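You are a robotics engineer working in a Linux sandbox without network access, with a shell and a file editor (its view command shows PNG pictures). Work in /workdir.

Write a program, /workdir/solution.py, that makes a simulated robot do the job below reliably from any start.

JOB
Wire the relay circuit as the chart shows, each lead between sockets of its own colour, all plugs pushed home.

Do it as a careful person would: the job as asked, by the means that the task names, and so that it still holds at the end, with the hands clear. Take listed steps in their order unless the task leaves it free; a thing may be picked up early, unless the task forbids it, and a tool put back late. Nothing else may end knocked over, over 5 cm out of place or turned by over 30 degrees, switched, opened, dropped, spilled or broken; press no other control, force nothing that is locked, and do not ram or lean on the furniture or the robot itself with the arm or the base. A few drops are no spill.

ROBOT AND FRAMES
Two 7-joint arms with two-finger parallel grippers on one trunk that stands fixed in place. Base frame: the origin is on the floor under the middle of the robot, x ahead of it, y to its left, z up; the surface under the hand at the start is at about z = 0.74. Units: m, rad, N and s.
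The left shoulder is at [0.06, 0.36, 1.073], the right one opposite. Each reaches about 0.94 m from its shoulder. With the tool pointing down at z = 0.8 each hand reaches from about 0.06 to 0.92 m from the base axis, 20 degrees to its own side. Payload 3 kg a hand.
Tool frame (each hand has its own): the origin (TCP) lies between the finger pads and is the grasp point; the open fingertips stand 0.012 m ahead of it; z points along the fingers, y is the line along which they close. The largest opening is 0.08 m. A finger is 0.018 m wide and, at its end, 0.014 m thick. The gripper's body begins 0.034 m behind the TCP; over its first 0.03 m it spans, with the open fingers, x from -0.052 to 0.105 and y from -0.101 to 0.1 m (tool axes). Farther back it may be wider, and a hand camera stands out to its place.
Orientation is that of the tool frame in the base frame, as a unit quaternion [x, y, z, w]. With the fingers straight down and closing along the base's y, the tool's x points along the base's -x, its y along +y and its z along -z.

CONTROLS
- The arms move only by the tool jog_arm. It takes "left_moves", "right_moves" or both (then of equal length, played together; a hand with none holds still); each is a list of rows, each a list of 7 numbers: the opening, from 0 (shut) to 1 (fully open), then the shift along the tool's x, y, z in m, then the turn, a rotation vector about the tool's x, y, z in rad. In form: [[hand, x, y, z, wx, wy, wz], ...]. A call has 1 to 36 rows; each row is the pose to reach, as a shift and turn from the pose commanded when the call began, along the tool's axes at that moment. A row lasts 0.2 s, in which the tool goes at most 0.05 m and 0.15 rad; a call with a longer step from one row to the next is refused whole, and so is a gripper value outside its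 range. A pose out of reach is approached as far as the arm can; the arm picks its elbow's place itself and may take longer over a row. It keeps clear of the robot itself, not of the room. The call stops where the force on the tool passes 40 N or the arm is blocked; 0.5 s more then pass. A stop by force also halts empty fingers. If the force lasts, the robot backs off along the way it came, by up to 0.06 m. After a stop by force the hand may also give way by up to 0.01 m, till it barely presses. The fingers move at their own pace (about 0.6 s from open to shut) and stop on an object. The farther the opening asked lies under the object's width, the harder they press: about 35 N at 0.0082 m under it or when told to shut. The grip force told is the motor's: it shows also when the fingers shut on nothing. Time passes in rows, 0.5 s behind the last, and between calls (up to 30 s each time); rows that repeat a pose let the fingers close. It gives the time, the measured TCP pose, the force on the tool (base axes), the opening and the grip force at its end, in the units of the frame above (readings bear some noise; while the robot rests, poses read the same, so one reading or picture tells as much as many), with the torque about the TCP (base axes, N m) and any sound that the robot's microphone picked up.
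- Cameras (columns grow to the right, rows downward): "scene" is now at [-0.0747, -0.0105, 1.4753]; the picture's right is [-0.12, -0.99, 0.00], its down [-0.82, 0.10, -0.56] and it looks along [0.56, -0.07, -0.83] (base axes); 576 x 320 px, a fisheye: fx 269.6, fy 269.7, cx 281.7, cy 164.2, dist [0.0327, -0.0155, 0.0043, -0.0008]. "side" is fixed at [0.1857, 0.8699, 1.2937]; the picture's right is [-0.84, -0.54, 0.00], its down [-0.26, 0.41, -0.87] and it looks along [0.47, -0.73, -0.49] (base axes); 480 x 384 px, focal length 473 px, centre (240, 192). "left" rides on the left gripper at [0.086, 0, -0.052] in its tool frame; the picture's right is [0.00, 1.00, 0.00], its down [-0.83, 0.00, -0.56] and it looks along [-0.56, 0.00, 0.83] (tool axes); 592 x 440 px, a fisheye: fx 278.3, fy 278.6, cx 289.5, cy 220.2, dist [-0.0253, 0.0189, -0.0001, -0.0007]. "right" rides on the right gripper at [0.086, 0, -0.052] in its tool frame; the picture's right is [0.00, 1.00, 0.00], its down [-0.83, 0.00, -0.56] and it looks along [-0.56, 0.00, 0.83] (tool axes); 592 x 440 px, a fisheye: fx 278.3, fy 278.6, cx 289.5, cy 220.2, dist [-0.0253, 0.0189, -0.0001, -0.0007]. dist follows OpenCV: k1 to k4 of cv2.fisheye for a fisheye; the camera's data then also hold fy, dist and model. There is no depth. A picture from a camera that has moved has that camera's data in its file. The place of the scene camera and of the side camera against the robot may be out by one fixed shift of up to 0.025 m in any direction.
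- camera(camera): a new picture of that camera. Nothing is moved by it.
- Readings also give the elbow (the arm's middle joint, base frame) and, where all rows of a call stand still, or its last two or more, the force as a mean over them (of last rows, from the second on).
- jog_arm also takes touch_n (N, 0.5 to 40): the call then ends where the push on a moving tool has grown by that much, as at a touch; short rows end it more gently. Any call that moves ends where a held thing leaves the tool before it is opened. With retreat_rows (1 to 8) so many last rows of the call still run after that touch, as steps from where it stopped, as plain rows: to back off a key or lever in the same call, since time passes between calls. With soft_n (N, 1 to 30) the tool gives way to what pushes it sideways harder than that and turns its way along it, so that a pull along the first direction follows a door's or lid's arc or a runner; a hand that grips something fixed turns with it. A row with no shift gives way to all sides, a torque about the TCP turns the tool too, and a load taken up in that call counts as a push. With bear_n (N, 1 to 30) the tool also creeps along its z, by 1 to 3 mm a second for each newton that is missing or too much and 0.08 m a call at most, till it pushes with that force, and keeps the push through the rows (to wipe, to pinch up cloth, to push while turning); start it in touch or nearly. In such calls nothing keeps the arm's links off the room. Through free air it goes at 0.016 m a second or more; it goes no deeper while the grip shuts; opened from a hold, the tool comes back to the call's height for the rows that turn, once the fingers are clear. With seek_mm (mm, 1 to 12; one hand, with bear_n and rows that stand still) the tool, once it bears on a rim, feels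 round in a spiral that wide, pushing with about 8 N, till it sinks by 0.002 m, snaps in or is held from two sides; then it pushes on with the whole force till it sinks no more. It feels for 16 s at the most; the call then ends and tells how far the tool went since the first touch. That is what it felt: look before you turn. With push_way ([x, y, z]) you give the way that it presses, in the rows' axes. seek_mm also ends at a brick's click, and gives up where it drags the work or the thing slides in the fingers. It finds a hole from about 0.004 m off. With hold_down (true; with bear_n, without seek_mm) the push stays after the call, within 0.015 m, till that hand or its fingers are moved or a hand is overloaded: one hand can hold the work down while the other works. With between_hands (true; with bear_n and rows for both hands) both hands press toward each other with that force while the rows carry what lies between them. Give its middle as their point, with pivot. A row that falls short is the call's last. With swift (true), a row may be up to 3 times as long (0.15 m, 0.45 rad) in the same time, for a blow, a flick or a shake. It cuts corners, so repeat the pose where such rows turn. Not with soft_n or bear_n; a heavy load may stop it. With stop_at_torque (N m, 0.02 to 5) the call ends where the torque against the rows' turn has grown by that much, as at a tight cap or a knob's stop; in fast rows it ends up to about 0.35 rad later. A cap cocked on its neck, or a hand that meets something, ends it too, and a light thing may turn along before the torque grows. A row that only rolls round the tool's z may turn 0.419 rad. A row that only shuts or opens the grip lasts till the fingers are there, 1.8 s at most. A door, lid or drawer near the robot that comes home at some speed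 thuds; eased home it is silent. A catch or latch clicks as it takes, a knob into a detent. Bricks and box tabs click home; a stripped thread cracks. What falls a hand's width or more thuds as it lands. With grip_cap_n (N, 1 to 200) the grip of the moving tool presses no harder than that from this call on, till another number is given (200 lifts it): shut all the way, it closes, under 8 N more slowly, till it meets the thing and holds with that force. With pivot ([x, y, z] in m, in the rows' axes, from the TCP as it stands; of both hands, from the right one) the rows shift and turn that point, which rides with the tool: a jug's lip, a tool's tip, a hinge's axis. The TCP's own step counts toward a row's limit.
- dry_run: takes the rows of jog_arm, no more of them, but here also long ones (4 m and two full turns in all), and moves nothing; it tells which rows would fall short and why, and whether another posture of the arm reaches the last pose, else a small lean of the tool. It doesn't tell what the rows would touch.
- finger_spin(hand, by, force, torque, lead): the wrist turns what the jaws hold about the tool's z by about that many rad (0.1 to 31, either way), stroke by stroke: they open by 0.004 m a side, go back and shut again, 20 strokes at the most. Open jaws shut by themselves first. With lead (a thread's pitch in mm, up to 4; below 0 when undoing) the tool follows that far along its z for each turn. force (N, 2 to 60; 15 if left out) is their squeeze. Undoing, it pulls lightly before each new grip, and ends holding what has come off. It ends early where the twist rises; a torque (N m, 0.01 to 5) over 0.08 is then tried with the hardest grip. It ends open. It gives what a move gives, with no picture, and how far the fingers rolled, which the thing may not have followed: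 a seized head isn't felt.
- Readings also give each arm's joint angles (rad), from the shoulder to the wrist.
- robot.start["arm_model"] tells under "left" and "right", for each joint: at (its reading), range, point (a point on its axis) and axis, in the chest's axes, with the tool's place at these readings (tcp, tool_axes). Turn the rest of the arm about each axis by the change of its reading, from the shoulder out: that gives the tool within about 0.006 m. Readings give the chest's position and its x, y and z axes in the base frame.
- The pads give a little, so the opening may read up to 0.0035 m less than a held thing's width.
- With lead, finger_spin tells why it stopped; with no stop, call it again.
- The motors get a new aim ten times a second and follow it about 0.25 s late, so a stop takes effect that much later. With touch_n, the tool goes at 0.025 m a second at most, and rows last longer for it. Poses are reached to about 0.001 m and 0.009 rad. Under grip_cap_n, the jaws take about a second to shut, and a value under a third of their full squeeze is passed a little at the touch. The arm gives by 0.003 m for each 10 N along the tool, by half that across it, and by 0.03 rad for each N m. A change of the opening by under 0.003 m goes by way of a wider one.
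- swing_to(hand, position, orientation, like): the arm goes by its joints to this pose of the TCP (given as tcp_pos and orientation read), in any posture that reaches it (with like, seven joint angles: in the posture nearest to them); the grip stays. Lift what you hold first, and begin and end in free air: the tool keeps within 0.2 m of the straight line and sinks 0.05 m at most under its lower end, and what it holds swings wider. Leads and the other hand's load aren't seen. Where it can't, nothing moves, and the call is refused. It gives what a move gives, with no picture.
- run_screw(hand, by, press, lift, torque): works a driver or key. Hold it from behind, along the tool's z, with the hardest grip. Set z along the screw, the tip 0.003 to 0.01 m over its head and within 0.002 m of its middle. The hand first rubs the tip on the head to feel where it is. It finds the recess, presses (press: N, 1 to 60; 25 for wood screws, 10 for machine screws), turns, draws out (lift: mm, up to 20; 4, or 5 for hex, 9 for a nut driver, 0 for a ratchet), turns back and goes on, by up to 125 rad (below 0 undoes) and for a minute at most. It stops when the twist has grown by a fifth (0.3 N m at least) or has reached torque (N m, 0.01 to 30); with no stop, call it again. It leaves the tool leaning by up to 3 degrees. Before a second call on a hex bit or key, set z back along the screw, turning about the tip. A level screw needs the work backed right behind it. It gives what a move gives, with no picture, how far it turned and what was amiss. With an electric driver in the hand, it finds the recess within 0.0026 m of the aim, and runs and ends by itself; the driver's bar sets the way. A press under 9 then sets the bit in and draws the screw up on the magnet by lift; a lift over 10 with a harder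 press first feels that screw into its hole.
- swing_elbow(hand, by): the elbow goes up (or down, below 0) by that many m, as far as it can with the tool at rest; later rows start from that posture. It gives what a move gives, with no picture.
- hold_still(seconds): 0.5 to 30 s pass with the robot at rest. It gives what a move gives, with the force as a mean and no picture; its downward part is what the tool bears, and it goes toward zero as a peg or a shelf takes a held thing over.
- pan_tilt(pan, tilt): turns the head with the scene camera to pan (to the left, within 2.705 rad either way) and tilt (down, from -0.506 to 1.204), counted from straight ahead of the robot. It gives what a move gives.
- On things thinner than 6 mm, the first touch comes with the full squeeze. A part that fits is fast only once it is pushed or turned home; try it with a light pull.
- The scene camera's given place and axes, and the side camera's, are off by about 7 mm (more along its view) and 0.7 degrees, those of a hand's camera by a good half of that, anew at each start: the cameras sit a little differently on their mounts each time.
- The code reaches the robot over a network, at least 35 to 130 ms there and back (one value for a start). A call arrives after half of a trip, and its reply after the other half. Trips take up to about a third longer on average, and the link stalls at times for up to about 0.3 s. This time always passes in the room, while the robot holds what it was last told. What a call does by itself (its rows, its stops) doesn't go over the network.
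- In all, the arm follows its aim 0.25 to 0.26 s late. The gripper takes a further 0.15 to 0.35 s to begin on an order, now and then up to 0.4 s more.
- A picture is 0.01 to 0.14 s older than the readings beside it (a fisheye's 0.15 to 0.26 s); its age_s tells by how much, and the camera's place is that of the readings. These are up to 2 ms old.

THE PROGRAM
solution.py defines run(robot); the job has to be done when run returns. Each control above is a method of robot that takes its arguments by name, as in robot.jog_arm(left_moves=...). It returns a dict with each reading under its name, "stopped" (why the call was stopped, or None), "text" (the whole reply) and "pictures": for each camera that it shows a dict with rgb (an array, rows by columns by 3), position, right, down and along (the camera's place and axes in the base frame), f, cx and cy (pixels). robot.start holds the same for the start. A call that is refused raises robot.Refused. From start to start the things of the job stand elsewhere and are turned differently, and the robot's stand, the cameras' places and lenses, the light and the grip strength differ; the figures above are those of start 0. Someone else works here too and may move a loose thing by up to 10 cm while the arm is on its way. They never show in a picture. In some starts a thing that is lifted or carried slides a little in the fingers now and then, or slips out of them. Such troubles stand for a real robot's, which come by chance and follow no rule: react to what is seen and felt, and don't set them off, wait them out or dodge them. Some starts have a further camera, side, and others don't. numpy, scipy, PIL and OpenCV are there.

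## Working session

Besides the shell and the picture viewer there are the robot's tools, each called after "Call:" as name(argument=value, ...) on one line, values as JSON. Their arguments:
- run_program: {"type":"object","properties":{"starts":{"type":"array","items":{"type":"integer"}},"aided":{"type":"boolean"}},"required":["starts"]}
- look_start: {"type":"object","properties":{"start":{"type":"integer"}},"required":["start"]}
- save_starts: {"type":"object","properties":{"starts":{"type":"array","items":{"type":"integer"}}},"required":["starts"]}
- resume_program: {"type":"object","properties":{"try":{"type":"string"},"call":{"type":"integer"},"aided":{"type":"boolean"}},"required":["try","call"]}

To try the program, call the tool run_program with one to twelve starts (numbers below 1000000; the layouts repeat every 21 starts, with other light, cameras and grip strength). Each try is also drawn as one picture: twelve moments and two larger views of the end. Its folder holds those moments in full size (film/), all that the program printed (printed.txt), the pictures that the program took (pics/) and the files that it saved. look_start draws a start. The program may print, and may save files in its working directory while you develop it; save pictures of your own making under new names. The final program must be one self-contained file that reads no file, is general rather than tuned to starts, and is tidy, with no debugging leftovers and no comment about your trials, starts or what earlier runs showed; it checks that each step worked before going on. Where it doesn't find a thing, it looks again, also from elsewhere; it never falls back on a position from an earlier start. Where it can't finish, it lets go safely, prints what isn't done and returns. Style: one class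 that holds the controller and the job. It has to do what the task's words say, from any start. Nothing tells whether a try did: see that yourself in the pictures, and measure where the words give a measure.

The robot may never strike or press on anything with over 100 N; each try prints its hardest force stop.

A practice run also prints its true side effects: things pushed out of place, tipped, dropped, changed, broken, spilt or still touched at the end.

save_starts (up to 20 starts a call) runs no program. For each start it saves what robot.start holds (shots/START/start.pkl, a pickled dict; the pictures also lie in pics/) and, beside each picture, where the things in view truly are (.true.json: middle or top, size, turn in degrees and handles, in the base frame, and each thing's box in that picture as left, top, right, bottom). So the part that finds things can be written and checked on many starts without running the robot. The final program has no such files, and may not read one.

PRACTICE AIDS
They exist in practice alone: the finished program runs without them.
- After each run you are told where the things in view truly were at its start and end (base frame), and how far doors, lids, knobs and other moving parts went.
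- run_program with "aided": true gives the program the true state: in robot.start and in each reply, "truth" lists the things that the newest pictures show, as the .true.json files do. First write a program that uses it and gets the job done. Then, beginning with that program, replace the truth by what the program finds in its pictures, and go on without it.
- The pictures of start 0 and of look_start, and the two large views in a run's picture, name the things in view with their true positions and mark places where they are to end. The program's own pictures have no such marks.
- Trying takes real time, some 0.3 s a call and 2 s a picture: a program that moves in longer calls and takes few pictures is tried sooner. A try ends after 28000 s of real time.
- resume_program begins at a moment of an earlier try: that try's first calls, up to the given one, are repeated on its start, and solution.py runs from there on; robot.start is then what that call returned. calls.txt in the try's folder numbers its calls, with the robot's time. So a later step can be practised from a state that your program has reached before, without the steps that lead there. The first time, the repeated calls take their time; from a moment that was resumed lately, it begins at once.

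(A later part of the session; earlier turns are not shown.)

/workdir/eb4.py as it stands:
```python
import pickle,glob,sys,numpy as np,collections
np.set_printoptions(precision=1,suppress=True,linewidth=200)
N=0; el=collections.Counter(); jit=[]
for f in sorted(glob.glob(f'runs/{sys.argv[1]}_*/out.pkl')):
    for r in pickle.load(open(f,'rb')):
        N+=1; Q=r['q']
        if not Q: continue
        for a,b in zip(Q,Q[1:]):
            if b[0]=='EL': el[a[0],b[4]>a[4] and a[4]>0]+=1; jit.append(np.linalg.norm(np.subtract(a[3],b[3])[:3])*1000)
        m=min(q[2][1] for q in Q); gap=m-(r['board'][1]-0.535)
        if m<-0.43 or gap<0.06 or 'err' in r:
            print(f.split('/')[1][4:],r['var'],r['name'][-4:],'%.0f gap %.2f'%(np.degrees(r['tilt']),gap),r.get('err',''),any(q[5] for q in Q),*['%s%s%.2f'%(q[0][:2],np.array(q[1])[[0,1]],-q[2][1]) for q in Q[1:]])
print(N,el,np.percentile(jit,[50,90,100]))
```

Call:
run_program(starts=[4,20,17,6,2,1,0,16])

```text
start 4: the program ran to its end; ended at 1402 s after 625 calls; force stops 0; side effects: none; picture: runs/027_start4/film.png
truly, at the start (base frame, m): red lead middle [0.606, 0.332, 0.743]; red plug middle [0.483, 0.35, 0.746], turned 90.0 degrees; red plug middle [0.483, 0.312, 0.746], turned 90.0 degrees; yellow lead middle [0.608, 0.212, 0.743]; yellow plug middle [0.486, 0.235, 0.746], turned 88.0 degrees; yellow plug middle [0.485, 0.197, 0.746], turned 88.0 degrees; blue lead middle [0.56, 0.175, 0.75]; blue plug middle [0.446, 0.13, 0.746], turned 121.0 degrees; blue plug middle [0.465, 0.098, 0.746], turned 121.0 degrees; red lead middle [0.611, -0.251, 0.743]; red plug middle [0.506, -0.185, 0.746], turned 90.0 degrees; red plug middle [0.506, -0.223, 0.746], turned 90.0 degrees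; yellow lead middle [0.6, -0.347, 0.743]; yellow plug middle [0.477, -0.336, 0.746], turned 94.0 degrees; yellow plug middle [0.479, -0.374, 0.746], turned 94.0 degrees; blue lead middle [0.797, -0.374, 0.743]
truly, at the end (base frame, m): red lead middle [0.606, 0.332, 0.743]; red plug middle [0.483, 0.35, 0.746], turned 90.0 degrees; red plug middle [0.483, 0.312, 0.746], turned 90.0 degrees; yellow lead middle [0.608, 0.212, 0.743]; yellow plug middle [0.486, 0.235, 0.746], turned 88.0 degrees; yellow plug middle [0.485, 0.197, 0.746], turned 88.0 degrees; blue lead middle [0.56, 0.175, 0.75]; blue plug middle [0.446, 0.13, 0.746], turned 121.0 degrees; blue plug middle [0.465, 0.098, 0.746], turned 121.0 degrees; red lead middle [0.611, -0.251, 0.743]; red plug middle [0.506, -0.185, 0.746], turned 90.0 degrees; red plug middle [0.506, -0.223, 0.746], turned 90.0 degrees; yellow lead middle [0.6, -0.347, 0.743]; yellow plug middle [0.477, -0.336, 0.746], turned 94.0 degrees; yellow plug middle [0.479, -0.374, 0.746], turned 94.0 degrees; blue lead middle [0.797, -0.374, 0.743]
45

start 20: the program ran to its end; ended at 1450 s after 648 calls; force stops 0; side effects: none; picture: runs/027_start20/film.png
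truly, at the start (base frame, m): red lead middle [0.644, 0.344, 0.743]; red plug middle [0.533, 0.363, 0.746], turned 70.0 degrees; red plug middle [0.52, 0.328, 0.746], turned 70.0 degrees; yellow lead middle [0.724, 0.297, 0.743]; yellow plug middle [0.603, 0.323, 0.746], turned 87.0 degrees; yellow plug middle [0.601, 0.285, 0.746], turned 87.0 degrees; blue lead middle [0.607, 0.234, 0.743]; blue plug middle [0.485, 0.203, 0.746], turned 121.0 degrees; blue plug middle [0.504, 0.171, 0.746], turned 121.0 degrees; red lead middle [0.564, -0.231, 0.743]; red plug middle [0.489, -0.13, 0.746], turned 65.0 degrees; red plug middle [0.474, -0.164, 0.746], turned 65.0 degrees; yellow lead middle [0.59, -0.397, 0.743]; yellow plug middle [0.494, -0.318, 0.746], turned 60.0 degrees; yellow plug middle [0.475, -0.351, 0.746], turned 60.0 degrees; blue lead middle [0.795, -0.516, 0.743]
truly, at the end (base frame, m): red lead middle [0.644, 0.344, 0.743]; red plug middle [0.533, 0.363, 0.746], turned 70.0 degrees; red plug middle [0.52, 0.328, 0.746], turned 70.0 degrees; yellow lead middle [0.724, 0.297, 0.743]; yellow plug middle [0.603, 0.323, 0.746], turned 87.0 degrees; yellow plug middle [0.601, 0.285, 0.746], turned 87.0 degrees; blue lead middle [0.607, 0.234, 0.743]; blue plug middle [0.485, 0.203, 0.746], turned 121.0 degrees; blue plug middle [0.504, 0.171, 0.746], turned 121.0 degrees; red lead middle [0.564, -0.231, 0.743]; red plug middle [0.489, -0.13, 0.746], turned 65.0 degrees; red plug middle [0.474, -0.164, 0.746], turned 65.0 degrees; yellow lead middle [0.59, -0.397, 0.743]; yellow plug middle [0.494, -0.318, 0.746], turned 60.0 degrees; yellow plug middle [0.475, -0.351, 0.746], turned 60.0 degrees; blue lead middle [0.795, -0.516, 0.743]
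44

start 17: the program ran to its end; ended at 1435 s after 672 calls; force stops 0; side effects: none; picture: runs/027_start17/film.png
truly, at the start (base frame, m): red lead middle [0.796, 0.414, 0.743]; red plug middle [0.679, 0.375, 0.746], turned 117.0 degrees; red plug middle [0.696, 0.341, 0.746], turned 117.0 degrees; yellow lead middle [0.649, 0.281, 0.743]; yellow plug middle [0.525, 0.294, 0.746], turned 93.0 degrees; yellow plug middle [0.527, 0.256, 0.746], turned 93.0 degrees; blue lead middle [0.78, 0.176, 0.743]; blue plug middle [0.657, 0.191, 0.746], turned 91.0 degrees; blue plug middle [0.657, 0.153, 0.746], turned 91.0 degrees; red lead middle [0.637, -0.296, 0.743]; red plug middle [0.512, -0.31, 0.746], turned 123.0 degrees; red plug middle [0.532, -0.342, 0.746], turned 123.0 degrees; yellow lead middle [0.753, -0.329, 0.743]; yellow plug middle [0.643, -0.387, 0.746], turned 129.0 degrees; yellow plug middle [0.667, -0.417, 0.746], turned 129.0 degrees; blue lead middle [0.609, -0.439, 0.743]
truly, at the end (base frame, m): red lead middle [0.796, 0.414, 0.743]; red plug middle [0.679, 0.375, 0.746], turned 117.0 degrees; red plug middle [0.696, 0.341, 0.746], turned 117.0 degrees; yellow lead middle [0.649, 0.281, 0.743]; yellow plug middle [0.525, 0.294, 0.746], turned 93.0 degrees; yellow plug middle [0.527, 0.256, 0.746], turned 93.0 degrees; blue lead middle [0.78, 0.176, 0.743]; blue plug middle [0.657, 0.191, 0.746], turned 91.0 degrees; blue plug middle [0.657, 0.153, 0.746], turned 91.0 degrees; red lead middle [0.637, -0.296, 0.743]; red plug middle [0.512, -0.31, 0.746], turned 123.0 degrees; red plug middle [0.532, -0.342, 0.746], turned 123.0 degrees; yellow lead middle [0.753, -0.329, 0.743]; yellow plug middle [0.643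, -0.387, 0.746], turned 129.0 degrees; yellow plug middle [0.667, -0.417, 0.746], turned 129.0 degrees; blue lead middle [0.609, -0.439, 0.743]
46

start 6: the program ran to its end; ended at 1414 s after 622 calls; force stops 0; side effects: none; picture: runs/027_start6/film.png
truly, at the start (base frame, m): red lead middle [0.812, 0.314, 0.743]; red plug middle [0.701, 0.369, 0.746], turned 72.0 degrees; red plug middle [0.69, 0.333, 0.746], turned 72.0 degrees; yellow lead middle [0.619, 0.284, 0.743]; yellow plug middle [0.497, 0.259, 0.746], turned 112.0 degrees; yellow plug middle [0.511, 0.224, 0.746], turned 112.0 degrees; blue lead middle [0.584, 0.153, 0.743]; blue plug middle [0.526, 0.114, 0.746], turned 59.0 degrees; blue plug middle [0.507, 0.081, 0.746], turned 59.0 degrees; red lead middle [0.783, -0.332, 0.743]; red plug middle [0.68, -0.309, 0.746], turned 80.0 degrees; red plug middle [0.674, -0.346, 0.746], turned 80.0 degrees; yellow lead middle [0.664, -0.388, 0.743]; yellow plug middle [0.548, -0.346, 0.746], turned 79.0 degrees; yellow plug middle [0.54, -0.383, 0.746], turned 79.0 degrees; blue lead middle [0.791, -0.488, 0.743]
truly, at the end (base frame, m): red lead middle [0.812, 0.314, 0.743]; red plug middle [0.701, 0.369, 0.746], turned 72.0 degrees; red plug middle [0.69, 0.333, 0.746], turned 72.0 degrees; yellow lead middle [0.619, 0.284, 0.743]; yellow plug middle [0.497, 0.259, 0.746], turned 112.0 degrees; yellow plug middle [0.511, 0.224, 0.746], turned 112.0 degrees; blue lead middle [0.584, 0.153, 0.743]; blue plug middle [0.526, 0.114, 0.746], turned 59.0 degrees; blue plug middle [0.507, 0.081, 0.746], turned 59.0 degrees; red lead middle [0.783, -0.332, 0.743]; red plug middle [0.674, -0.346, 0.746], turned 80.0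 degrees; yellow lead middle [0.664, -0.388, 0.743]; yellow plug middle [0.548, -0.346, 0.746], turned 79.0 degrees; yellow plug middle [0.54, -0.383, 0.746], turned 79.0 degrees; blue lead middle [0.791, -0.488, 0.743]; blue plug middle [0.667, -0.501, 0.746], turned 105.0 degrees
47

start 2: the program ran to its end; ended at 1419 s after 681 calls; force stops 0; side effects: none; picture: runs/027_start2/film.png
truly, at the start (base frame, m): red lead middle [0.725, 0.545, 0.743]; red plug middle [0.614, 0.49, 0.746], turned 125.0 degrees; red plug middle [0.636, 0.459, 0.746], turned 125.0 degrees; yellow lead middle [0.627, 0.244, 0.743]; yellow plug middle [0.518, 0.261, 0.746], turned 67.0 degrees; yellow plug middle [0.503, 0.226, 0.746], turned 67.0 degrees; blue lead middle [0.557, 0.208, 0.745]; blue plug middle [0.457, 0.151, 0.746], turned 113.0 degrees; blue plug middle [0.472, 0.116, 0.746], turned 113.0 degrees; red lead middle [0.7, -0.244, 0.743]; red plug middle [0.581, -0.208, 0.746], turned 82.0 degrees; red plug middle [0.577, -0.246, 0.746], turned 82.0 degrees; yellow lead middle [0.802, -0.325, 0.743]; yellow plug middle [0.681, -0.312, 0.747], turned -101.0 degrees; yellow plug middle [0.685, -0.344, 0.749], turned -72.0 degrees; blue lead middle [0.684, -0.351, 0.743]
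truly, at the end (base frame, m): red lead middle [0.725, 0.545, 0.743]; red plug middle [0.614, 0.49, 0.746], turned 125.0 degrees; red plug middle [0.636, 0.459, 0.746], turned 125.0 degrees; yellow lead middle [0.627, 0.244, 0.743]; yellow plug middle [0.518, 0.261, 0.746], turned 67.0 degrees; yellow plug middle [0.503, 0.226, 0.746], turned 67.0 degrees; blue lead middle [0.557, 0.208, 0.745]; blue plug middle [0.457, 0.151, 0.746], turned 113.0 degrees; blue plug middle [0.472, 0.116, 0.746], turned 113.0 degrees; red lead middle [0.7, -0.244, 0.743]; red plug middle [0.581, -0.208, 0.746], turned 82.0 degrees; red plug middle [0.577, -0.246, 0.746], turned 82.0 degrees; yellow lead middle [0.802, -0.325, 0.743]; yellow plug middle [0.681, -0.312, 0.747], turned -101.0 degrees; yellow plug middle [0.685, -0.344, 0.749], turned -72.0 degrees; blue lead middle [0.684, -0.351, 0.743]
51

start 1: the program ran to its end; ended at 1450 s after 712 calls; force stops 0; side effects: none; picture: runs/027_start1/film.png
truly, at the start (base frame, m): red lead middle [0.58, 0.329, 0.743]; red plug middle [0.456, 0.32, 0.746], turned 103.0 degrees; red plug middle [0.465, 0.283, 0.746], turned 103.0 degrees; yellow lead middle [0.817, 0.404, 0.743]; yellow plug middle [0.694, 0.419, 0.746], turned 92.0 degrees; yellow plug middle [0.695, 0.381, 0.746], turned 92.0 degrees; blue lead middle [0.655, 0.233, 0.743]; blue plug middle [0.542, 0.27, 0.746], turned 69.0 degrees; blue plug middle [0.529, 0.234, 0.746], turned 69.0 degrees; red lead middle [0.65, -0.26, 0.743]; red plug middle [0.55, -0.186, 0.746], turned 62.0 degrees; red plug middle [0.532, -0.219, 0.746], turned 62.0 degrees; yellow lead middle [0.79, -0.349, 0.743]; yellow plug middle [0.683, -0.286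, 0.747], turned 68.0 degrees; yellow plug middle [0.669, -0.321, 0.746], turned 68.0 degrees; blue lead middle [0.728, -0.485, 0.743]
truly, at the end (base frame, m): red lead middle [0.58, 0.329, 0.743]; red plug middle [0.456, 0.32, 0.746], turned 103.0 degrees; red plug middle [0.465, 0.283, 0.746], turned 103.0 degrees; yellow lead middle [0.817, 0.404, 0.743]; yellow plug middle [0.694, 0.419, 0.746], turned 92.0 degrees; yellow plug middle [0.695, 0.381, 0.746], turned 92.0 degrees; blue lead middle [0.655, 0.233, 0.743]; blue plug middle [0.542, 0.27, 0.746], turned 69.0 degrees; blue plug middle [0.529, 0.234, 0.746], turned 69.0 degrees; red lead middle [0.65, -0.26, 0.743]; red plug middle [0.55, -0.186, 0.746], turned 62.0 degrees; red plug middle [0.532, -0.219, 0.746], turned 62.0 degrees; yellow lead middle [0.79, -0.349, 0.743]; yellow plug middle [0.683, -0.286, 0.747], turned 68.0 degrees; yellow plug middle [0.669, -0.321, 0.746], turned 68.0 degrees; blue lead middle [0.728, -0.485, 0.743]
46

start 0: the program ran to its end; ended at 1414 s after 660 calls; force stops 0; side effects: none; picture: runs/027_start0/film.png
truly, at the start (base frame, m): red lead middle [0.697, 0.469, 0.743]; red plug middle [0.586, 0.516, 0.746], turned 81.0 degrees; red plug middle [0.571, 0.481, 0.746], turned 75.0 degrees; yellow lead middle [0.809, 0.432, 0.744]; yellow plug middle [0.693, 0.46, 0.747], turned 89.0 degrees; yellow plug middle [0.68, 0.427, 0.746], turned 85.0 degrees; blue lead middle [0.709, 0.326, 0.743]; blue plug middle [0.588, 0.354, 0.746], turned 86.0 degrees; blue plug middle [0.585, 0.316, 0.746], turned 86.0 degrees; red lead middle [0.609, -0.23, 0.743]; red plug middle [0.506, -0.161, 0.746], turned 65.0 degrees; red plug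 middle [0.49, -0.196, 0.746], turned 65.0 degrees; yellow lead middle [0.626, -0.326, 0.743]; yellow plug middle [0.52, -0.261, 0.746], turned 67.0 degrees; yellow plug middle [0.505, -0.296, 0.746], turned 67.0 degrees; blue lead middle [0.837, -0.405, 0.743]
truly, at the end (base frame, m): red lead middle [0.697, 0.469, 0.743]; red plug middle [0.586, 0.516, 0.746], turned 81.0 degrees; red plug middle [0.571, 0.481, 0.746], turned 75.0 degrees; yellow lead middle [0.809, 0.432, 0.744]; yellow plug middle [0.693, 0.46, 0.747], turned 89.0 degrees; yellow plug middle [0.68, 0.427, 0.746], turned 85.0 degrees; blue lead middle [0.709, 0.326, 0.743]; blue plug middle [0.588, 0.354, 0.746], turned 86.0 degrees; blue plug middle [0.585, 0.316, 0.746], turned 86.0 degrees; red lead middle [0.609, -0.23, 0.743]; red plug middle [0.506, -0.161, 0.746], turned 65.0 degrees; red plug middle [0.49, -0.196, 0.746], turned 65.0 degrees; yellow lead middle [0.626, -0.326, 0.743]; yellow plug middle [0.52, -0.261, 0.746], turned 67.0 degrees; yellow plug middle [0.505, -0.296, 0.746], turned 67.0 degrees; blue lead middle [0.837, -0.405, 0.743]
53

start 16: the program ran to its end; ended at 1398 s after 651 calls; force stops 0; side effects: none; picture: runs/027_start16/film.png
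truly, at the start (base frame, m): red lead middle [0.747, 0.44, 0.743]; red plug middle [0.635, 0.494, 0.746], turned 73.0 degrees; red plug middle [0.624, 0.458, 0.746], turned 73.0 degrees; yellow lead middle [0.643, 0.464, 0.748]; yellow plug middle [0.524, 0.432, 0.746], turned 115.0 degrees; yellow plug middle [0.54, 0.398, 0.746], turned 115.0 degrees; blue lead middle [0.648, 0.322, 0.743]; blue plug middle [0.525, 0.339, 0.746], turned 91.0 degrees; blue plug middle [0.525, 0.301, 0.746], turned 91.0 degrees; red lead middle [0.677, -0.156, 0.743]; red plug middle [0.553, -0.153, 0.746], turned 97.0 degrees; red plug middle [0.557, -0.19, 0.746], turned 97.0 degrees; yellow lead middle [0.619, -0.274, 0.743]; yellow plug middle [0.504, -0.229, 0.746], turned 77.0 degrees; yellow plug middle [0.495, -0.266, 0.746], turned 77.0 degrees; blue lead middle [0.762, -0.388, 0.743]
truly, at the end (base frame, m): red lead middle [0.747, 0.44, 0.743]; red plug middle [0.635, 0.494, 0.746], turned 73.0 degrees; red plug middle [0.624, 0.458, 0.746], turned 73.0 degrees; yellow lead middle [0.643, 0.464, 0.748]; yellow plug middle [0.524, 0.432, 0.746], turned 115.0 degrees; yellow plug middle [0.54, 0.398, 0.746], turned 115.0 degrees; blue lead middle [0.648, 0.322, 0.743]; blue plug middle [0.525, 0.339, 0.746], turned 91.0 degrees; blue plug middle [0.525, 0.301, 0.746], turned 91.0 degrees; red lead middle [0.677, -0.156, 0.743]; red plug middle [0.553, -0.153, 0.746], turned 97.0 degrees; red plug middle [0.557, -0.19, 0.746], turned 97.0 degrees; yellow lead middle [0.619, -0.274, 0.743]; yellow plug middle [0.504, -0.229, 0.746], turned 77.0 degrees; yellow plug middle [0.495, -0.266, 0.746], turned 77.0 degrees; blue lead middle [0.762, -0.388, 0.743]
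48
```

```bash
cd /workdir; python3 eb4.py 027 | sed 's/\[ /[/g; s/  */ /g' | cut -c1-420 | tail -32
```

```text
start0 (2, 'lay') E Y+ 42 gap 0.01 False ru[-0.6 0.5]0.40 de[-0.4 0.8]0.41 de[-0.4 0.9]0.41 ru[-0.6 0.5]0.40 de[-0.4 0.8]0.41 de[-0.4 0.9]0.40 ru[-0.5 0.8]0.41 re[-0.7 0.8]0.45 EL[-0.2 0.3]0.33 la[-0.3 0.1]0.32 la[-0.2 -0.4]0.28 la[-0.2 -0.4]0.28 se[-0.1 1. ]0.33
start0 (2, 'lay') E Y+ 40 gap 0.01 False ru[-0.6 0.5]0.40 de[-0.4 0.8]0.41 de[-0.4 0.9]0.40 ru[-0.6 0.5]0.39 de[-0.4 0.8]0.40 de[-0.4 0.9]0.40 ru[-0.5 0.8]0.41 re[-0.7 0.8]0.45 EL[-0.2 0.3]0.34 la[-0.3 0.1]0.32 la[-0.2 -0.4]0.29 la[-0.2 -0.4]0.28 se[-0.1 1. ]0.33
start17 (0, 'lay') 0V b 43 gap 0.10 False ru[1.9 0.7]0.13 re[1.3 0.3]0.24 la[1.2 0.1]0.29 la[1.2 -0.7]0.51 la[1.2 -0.7]0.52 se[1. 0.6]0.17
start17 (0, 'lay') 4V b 49 gap 0.10 False ru[1.9 0.7]0.13 re[1.3 0.3]0.24 la[1.2 0.1]0.29 la[1.2 -0.7]0.52 la[1.2 -0.7]0.52 se[1. 0.6]0.17
start17 (0, 'lay') 0V a 45 gap 0.13 False ru[1.9 0.7]0.13 re[1.1 0.3]0.23 la[1.1 0.1]0.29 la[1.1 -0.6]0.48 la[1.1 -0.6]0.49 se[0.9 0.6]0.19
start17 (0, 'lay') 4V b 51 gap 0.11 False ru[1.9 0.7]0.13 re[1.2 0.2]0.25 la[1.1 0.1]0.30 la[1.1 -0.7]0.50 la[1.1 -0.7]0.51 se[1. 0.6]0.19
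start17 (1, 'lay') Y A1 49 gap 0.16 False ru[1.8 0.6]0.15 de[1.3 0.8]0.13 de[1.2 0.9]0.12 ru[1.3 0.7]0.14 re[0.9 0.1]0.29 la[0.9 0. ]0.31 la[0.9 -0.6]0.46 la[0.9 -0.6]0.46 se[0.7 0.6]0.22
start17 (1, 'lay') Y A1 51 gap 0.17 False ru[1.8 0.6]0.14 de[1.3 0.9]0.11 de[1.3 1. ]0.10 ru[1.4 0.8]0.13 re[0.9 0.1]0.29 la[0.8 0. ]0.31 la[0.8 -0.6]0.45 la[0.8 -0.6]0.45 se[0.7 0.6]0.22
start17 (2, 'lay') Y A1 43 gap 0.16 False ru[1.8 0.6]0.14 de[1.2 0.7]0.16 de[1.1 0.8]0.15 ru[1.8 0.6]0.15 de[1.2 0.7]0.16 de[1.1 0.8]0.15 ru[1.2 0.6]0.17 re[0.9 0.1]0.29 la[0.8 0. ]0.31 la[0.9 -0.6]0.46 la[0.8 -0.6]0.45 se[0.7 0.6]0.22
start2 (0, 'lay') E Y- 43 gap 0.08 False ru[1.7 0.5]0.16 re[1.4 0.2]0.26 la[1.4 0. ]0.32 la[1.4 -0.5]0.45 la[1.4 -0.5]0.45 se[1. 0.7]0.16
start20 (2, 'out') Y 14 50 gap 0.25 the right hand didn't get through: out of reach False ru[1.8 0.6]0.14 de[2.4 0.4]0.25 EL[2.2 0.6]0.17 de[1.3 0.6]0.18 de[0.7 0.7]0.21 de[0.9 0.5]0.20 de[0.9 0.6]0.18 de[0.9 0.7]0.17 ru[1.2 0.4]0.19 de[0.9 0.1]0.28 de[0.5 0.5]0.27
start20 (2, 'out') Y 14 46 gap 0.29 the right hand didn't get through: out of reach False ru[1.8 0.6]0.14 de[2.4 0.3]0.27 EL[2.2 0.6]0.17 de[1.3 0.6]0.19 de[0.9 0.8]0.17 de[1.1 0.5]0.18 de[0.9 0.6]0.18 de[0.9 0.6]0.18 ru[1.1 0.4]0.20 de[1.3 0.2]0.26 de[0.8 0.4]0.26
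start20 (1, 'lay') Y 11 51 gap 0.12 False ru[1.8 0.6]0.15 de[1.3 0.8]0.12 de[1.2 0.9]0.11 ru[1.3 0.8]0.13 re[1. 0.2]0.28 la[1. 0.]0.31 la[1. -0.5]0.44 la[1. -0.5]0.44 se[0.8 0.6]0.20
start20 (1, 'out') 0V b 47 gap 0.10 False ru[1.6 0.5]0.17 de[1.6 -0.5]0.47 EL[0.8 -0.2]0.38 de[0.5 0.3]0.31 de[0.8 0.7]0.21 de[1.5 0.7]0.13 de[1.5 0.8]0.10 de[1.5 0.9]0.09 ru[1.5 0.7]0.12 re[0.9 0.3]0.25 se[0.6 0.5]0.24
start20 (2, 'lay') 0V a 44 gap 0.12 False ru[0.8 0.3]0.24 de[0.7 -0.1]0.33 de[0.5 0.4]0.28 de[0.7 0.7]0.22 de[1.1 0.6]0.18 de[1.1 0.6]0.16 de[1.2 0.7]0.14 ru[1.4 0.4]0.19 de[1.3 -0.1]0.34 de[0.9 0.4]0.24 de[0.9 0.8]0.17 de[1.5 0.7]0.12 de[1.5 0.8]0.10 de[1.4 0.9]0.09 ru[1.5 0.7]0.12 re[1. 0.4]0.21 la[1. 0.1]0.27 la[1. -0.5]0.44 la[1. -0.5]0.44 se[0.8 0.6]0.19
start20 (0, 'lay') Y 14 41 gap 0.09 False ru[1.8 0.6]0.15 re[1.4 0.2]0.25 la[1.3 0.1]0.30 la[1.3 -0.6]0.48 la[1.3 -0.6]0.48 se[1. 0.7]0.17
start4 (0, 'lay') 0V b 49 gap 0.10 False ru[1.9 0.7]0.13 re[1.1 0.3]0.23 la[1.1 0.1]0.28 la[1.1 -0.5]0.46 la[1.1 -0.5]0.46 se[0.9 0.6]0.19
start4 (1, 'lay') Y 11 51 gap 0.11 False ru[1.8 0.6]0.14 de[1.3 0.8]0.12 de[1.3 0.9]0.11 ru[1.3 0.8]0.13 re[1. 0.2]0.28 la[1. 0.1]0.31 la[1.1 -0.5]0.45 la[1.1 -0.5]0.45 se[0.8 0.6]0.19
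start4 (0, 'lay') 0V b 47 gap 0.10 False ru[1.9 0.7]0.12 re[1.2 0.3]0.22 la[1.1 0.1]0.28 la[1.2 -0.5]0.47 la[1.2 -0.5]0.47 se[0.9 0.6]0.18
start6 (0, 'lay') 4V b 50 gap 0.12 False ru[1.9 0.7]0.13 re[1.1 0.2]0.25 la[1.1 0.1]0.29 la[1.1 -0.6]0.49 la[1.1 -0.6]0.49 se[0.9 0.6]0.19
start6 (1, 'lay') Y A1 49 gap 0.16 False ru[1.8 0.6]0.14 de[1.3 0.8]0.13 de[1.3 0.9]0.12 ru[1.3 0.7]0.14 re[0.9 0.2]0.28 la[0.8 0. ]0.31 la[0.9 -0.5]0.45 la[0.9 -0.5]0.45 se[0.7 0.6]0.22
start6 (1, 'lay') Y 11 41 gap 0.15 False ru[1.7 0.5]0.16 de[1. 0.6]0.19 de[1. 0.7]0.18 ru[1.1 0.5]0.20 re[0.9 0.1]0.30 la[0.9 0. ]0.32 la[0.9 -0.6]0.46 la[0.9 -0.6]0.46 se[0.7 0.6]0.22
start6 (2, 'out') Y 14 44 gap 0.31 the right hand didn't get through: out of reach False ru[2. 0.9]0.08 de[2.1 0.8]0.14 de[1.3 0.7]0.16 de[1.1 0.9]0.14 de[1.5 0.7]0.13 de[1.5 0.8]0.09 de[1.5 0.9]0.08 ru[1.9 0.7]0.11 de[1.3 0.2]0.28 de[0.6 0.3]0.29
380 Counter({('descend', np.True_): 101, ('retreat', np.True_): 81, ('lay_out', np.True_): 73, ('retreat', np.False_): 15, ('descend', np.False_): 11}) [0.6 1.1 2. ]
```

```bash
cd /workdir; python3 eb4.py 027 | sed 's/\[ /[/g; s/  */ /g' | grep -E "gap (-|0.0[0-6])|True" | cut -c1-330; python3 eb4.py 027 | grep -c .
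```

```text
start0 (2, 'lay') E Y+ 42 gap 0.01 False ru[-0.6 0.5]0.40 de[-0.4 0.8]0.41 de[-0.4 0.9]0.41 ru[-0.6 0.5]0.40 de[-0.4 0.8]0.41 de[-0.4 0.9]0.40 ru[-0.5 0.8]0.41 re[-0.7 0.8]0.45 EL[-0.2 0.3]0.33 la[-0.3 0.1]0.32 la[-0.2 -0.4]0.28 la[-0.2 -0.4]0.28 se[-0.1 1. ]0.33
start0 (2, 'lay') E Y+ 40 gap 0.01 False ru[-0.6 0.5]0.40 de[-0.4 0.8]0.41 de[-0.4 0.9]0.40 ru[-0.6 0.5]0.39 de[-0.4 0.8]0.40 de[-0.4 0.9]0.40 ru[-0.5 0.8]0.41 re[-0.7 0.8]0.45 EL[-0.2 0.3]0.34 la[-0.3 0.1]0.32 la[-0.2 -0.4]0.29 la[-0.2 -0.4]0.28 se[-0.1 1. ]0.33
380 Counter({('descend', np.True_): 101, ('retreat', np.True_): 81, ('lay_out', np.True_): 73, ('retreat', np.False_): 15, ('descend', np.False_): 11}) [0.6 1.1 2. ]
24
```

```bash
cd /workdir; python3 - <<'E'
import pickle,glob,numpy as np
np.set_printoptions(precision=2,suppress=True,linewidth=200)
for f in sorted(glob.glob('runs/027_*/out.pkl')):
    for r in pickle.load(open(f,'rb')):
        if 'err' in r:
            print(f,r['name'],r['var'],np.degrees(r['tilt']).round())
            for q in r['q'][-3:]: print('  ',q[0],np.array(q[1]),np.array(q[3]))
E
grep -h "out of reach, app" runs/02[0-5]*/log.txt | grep -v "dry:" | sed -E 's/^ *\[[0-9]+\] ([a-z_]+).*can:(.*)/\1 \2/' | sed -E 's/rows? [0-9, ]+//g' | cut -c1-90 | sort | uniq -c | sort -rn | head -12
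```

```text
runs/027_start20/out.pkl RELAY 14 (2, 'out') 50.0
   run [ 1.18  0.39 -0.36  2.41  1.18 -0.47 -0.39] [ 0.54 -0.1   0.92  0.    0.78  0.  ]
   descend [ 0.9   0.13 -0.3   1.85  2.3  -0.57 -1.95] [ 0.61 -0.15  1.14  0.01  0.86 -0.  ]
   descend [ 0.46  0.53 -0.19  1.22  2.84 -0.57 -2.62] [ 0.76 -0.2   1.13  0.01  0.88  0.  ]
runs/027_start20/out.pkl RELAY 14 (2, 'out') 46.0
   run [ 1.1   0.39 -0.28  2.39  1.24 -0.5  -0.45] [ 0.54 -0.09  0.92 -0.    0.79  0.  ]
   descend [ 1.28  0.23 -0.82  1.74  2.74 -0.57 -2.36] [ 0.61 -0.15  1.14  0.01  0.81 -0.01]
   descend [ 0.76  0.36 -0.44  1.5   2.88 -0.57 -2.57] [ 0.68 -0.18  1.13  0.    0.81 -0.  ]
runs/027_start6/out.pkl RELAY 14 (2, 'out') 44.0
   run [ 1.87  0.74 -1.17  2.33  2.23  0.04 -1.22] [ 0.54 -0.14  0.92 -0.    0.78 -0.  ]
   descend [ 1.31  0.17 -0.93  1.77  2.85 -0.58 -2.52] [ 0.61 -0.19  1.14 -0.    0.76 -0.  ]
   descend [ 0.64  0.28 -0.35  1.57  2.88 -0.58 -2.63] [ 0.67 -0.21  1.13 -0.01  0.78  0.  ]
      9 push_home (: joint 6 at its end (1 is at the shoulder); short by 0.0 m and 0.0 rad) the ri
      6 sweep (: joint 6 at its end (1 is at the shoulder); short by 0.004 m and 0.0 rad)
      3 sweep (: joint 6 at its end (1 is at the shoulder); short by 0.004 m and 0.0 rad) stops so
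      2 swing (: the arm is stretched; short by 0.005 m and 0.0 rad)
      2 sweep (: joint 6 at its end (1 is at the shoulder); short by 0.006 m and 0.0 rad)
      2 sweep (: joint 6 at its end (1 is at the shoulder); short by 0.005 m and 0.0 rad)
      2 sweep (: joint 6 at its end (1 is at the shoulder); short by 0.003 m and 0.0 rad) stops so
      1 swing (: the arm is stretched; short by 0.009 m and 0.0 rad)
      1 swing (: the arm is stretched; short by 0.008 m and 0.0 rad)
      1 set_down (: joint 5, 6 at its end (1 is at the shoulder); short by 0.013 m and 0.122 rad)
      1 plug_in (: joint 6 at its end (1 is at the shoulder); short by 0.018 m and 0.052 rad) stop
      1 grip (: the arm can't take that pose from this posture; short by 0.0 m and 0.052 rad) stop
```

```bash
cd /workdir; wc -l src/*.py; cat e14.py; cat mk.sh
```

```text
  471 src/a_head.py
  302 src/b_motion.py
  590 src/c_job.py
   28 src/dev.py
 1391 total
def run(robot):
    import builtins
    log=open('log.txt','w'); real=builtins.print
    def both(*a,**k):
        real(*a,**k,file=log); log.flush()
        if a and not str(a[0]).startswith(('   ','FIT','DEPTH','CONN','DRAPE','BEND')): real(*[str(x)[:700] for x in a])
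    globals()['print']=both
    pick=int(round(robot.start['left_tcp_pos'][0]*1e4))%3
    todo=[('RELAY A1','RELAY 14','RELAY 14')[pick]] if FORCE else []
    class W(RelayWirer):
        def fit_held(s,*a):
            r=RelayWirer.fit_held(s,*a); print('FIT',r[0],np.degrees(lean_of(r[1])),r[2]); return r
        def push_home(s,hand,seated):
            r=RelayWirer.push_home(s,hand,seated); print('DEPTH',(s.pose(hand)-seated)[:3],s.readings.get('heard'),s.goal); return r
        def inspect(s):
            RelayWirer.inspect(s); print('CONNECTED',len(s.plugged))
        def lay_out(s,hand,*a):
            print('BEND',s.held[hand].plug.bend); return RelayWirer.lay_out(s,hand,*a)
        def take_off(s,ends):
            print('TAKE OFF',ends[0]); return RelayWirer.take_off(s,ends)
        def plug_in(s,hand,name,anchor=None):
            s.goal=name; return RelayWirer.plug_in(s,hand,name,anchor)
        def descend(s,hand,seated,anchor):
            r=RelayWirer.descend(s,hand,seated,anchor)
            if s.goal in todo:
                todo.clear(); s.balks[s.goal]=2; s.forced=True; raise Setback('forced at '+s.goal)
            return r
        def view_board(s,aims):
            for v in RelayWirer.view_board(s,aims):
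                if len(aims)==1:
                    rim=s.on_bench(*aims[0][:2],BOARD_TOP)+0.012*np.array([heading(a) for a in np.linspace(0,2*np.pi,60)])
                    print('RIM',[int(in_mask(v,m,rim).sum()) for m in v['masks']]); robot.shots[-1]['tag']='uncover'
                    if getattr(s,'forced',0): v['masks'][0][:]=True; v['masks'][1:]=False
                else:
                    robot.shots[-1]['tag']='inspect'; s.forced=False
                yield v
    robot=Spy(robot); w=W(robot); robot.w=w
    try:
        w.work()
    except Exception:
        print(traceback.format_exc()[-600:])
    print('plugged',len(w.plugged),'real %.0f'%(time.time()-robot.t0))
    robot.save()
FORCE=1
cat src/a_head.py src/b_motion.py $(ls src/c_*.py 2>/dev/null) src/dev.py $1 > solution.py; python3 -m py_compile solution.py; date
```

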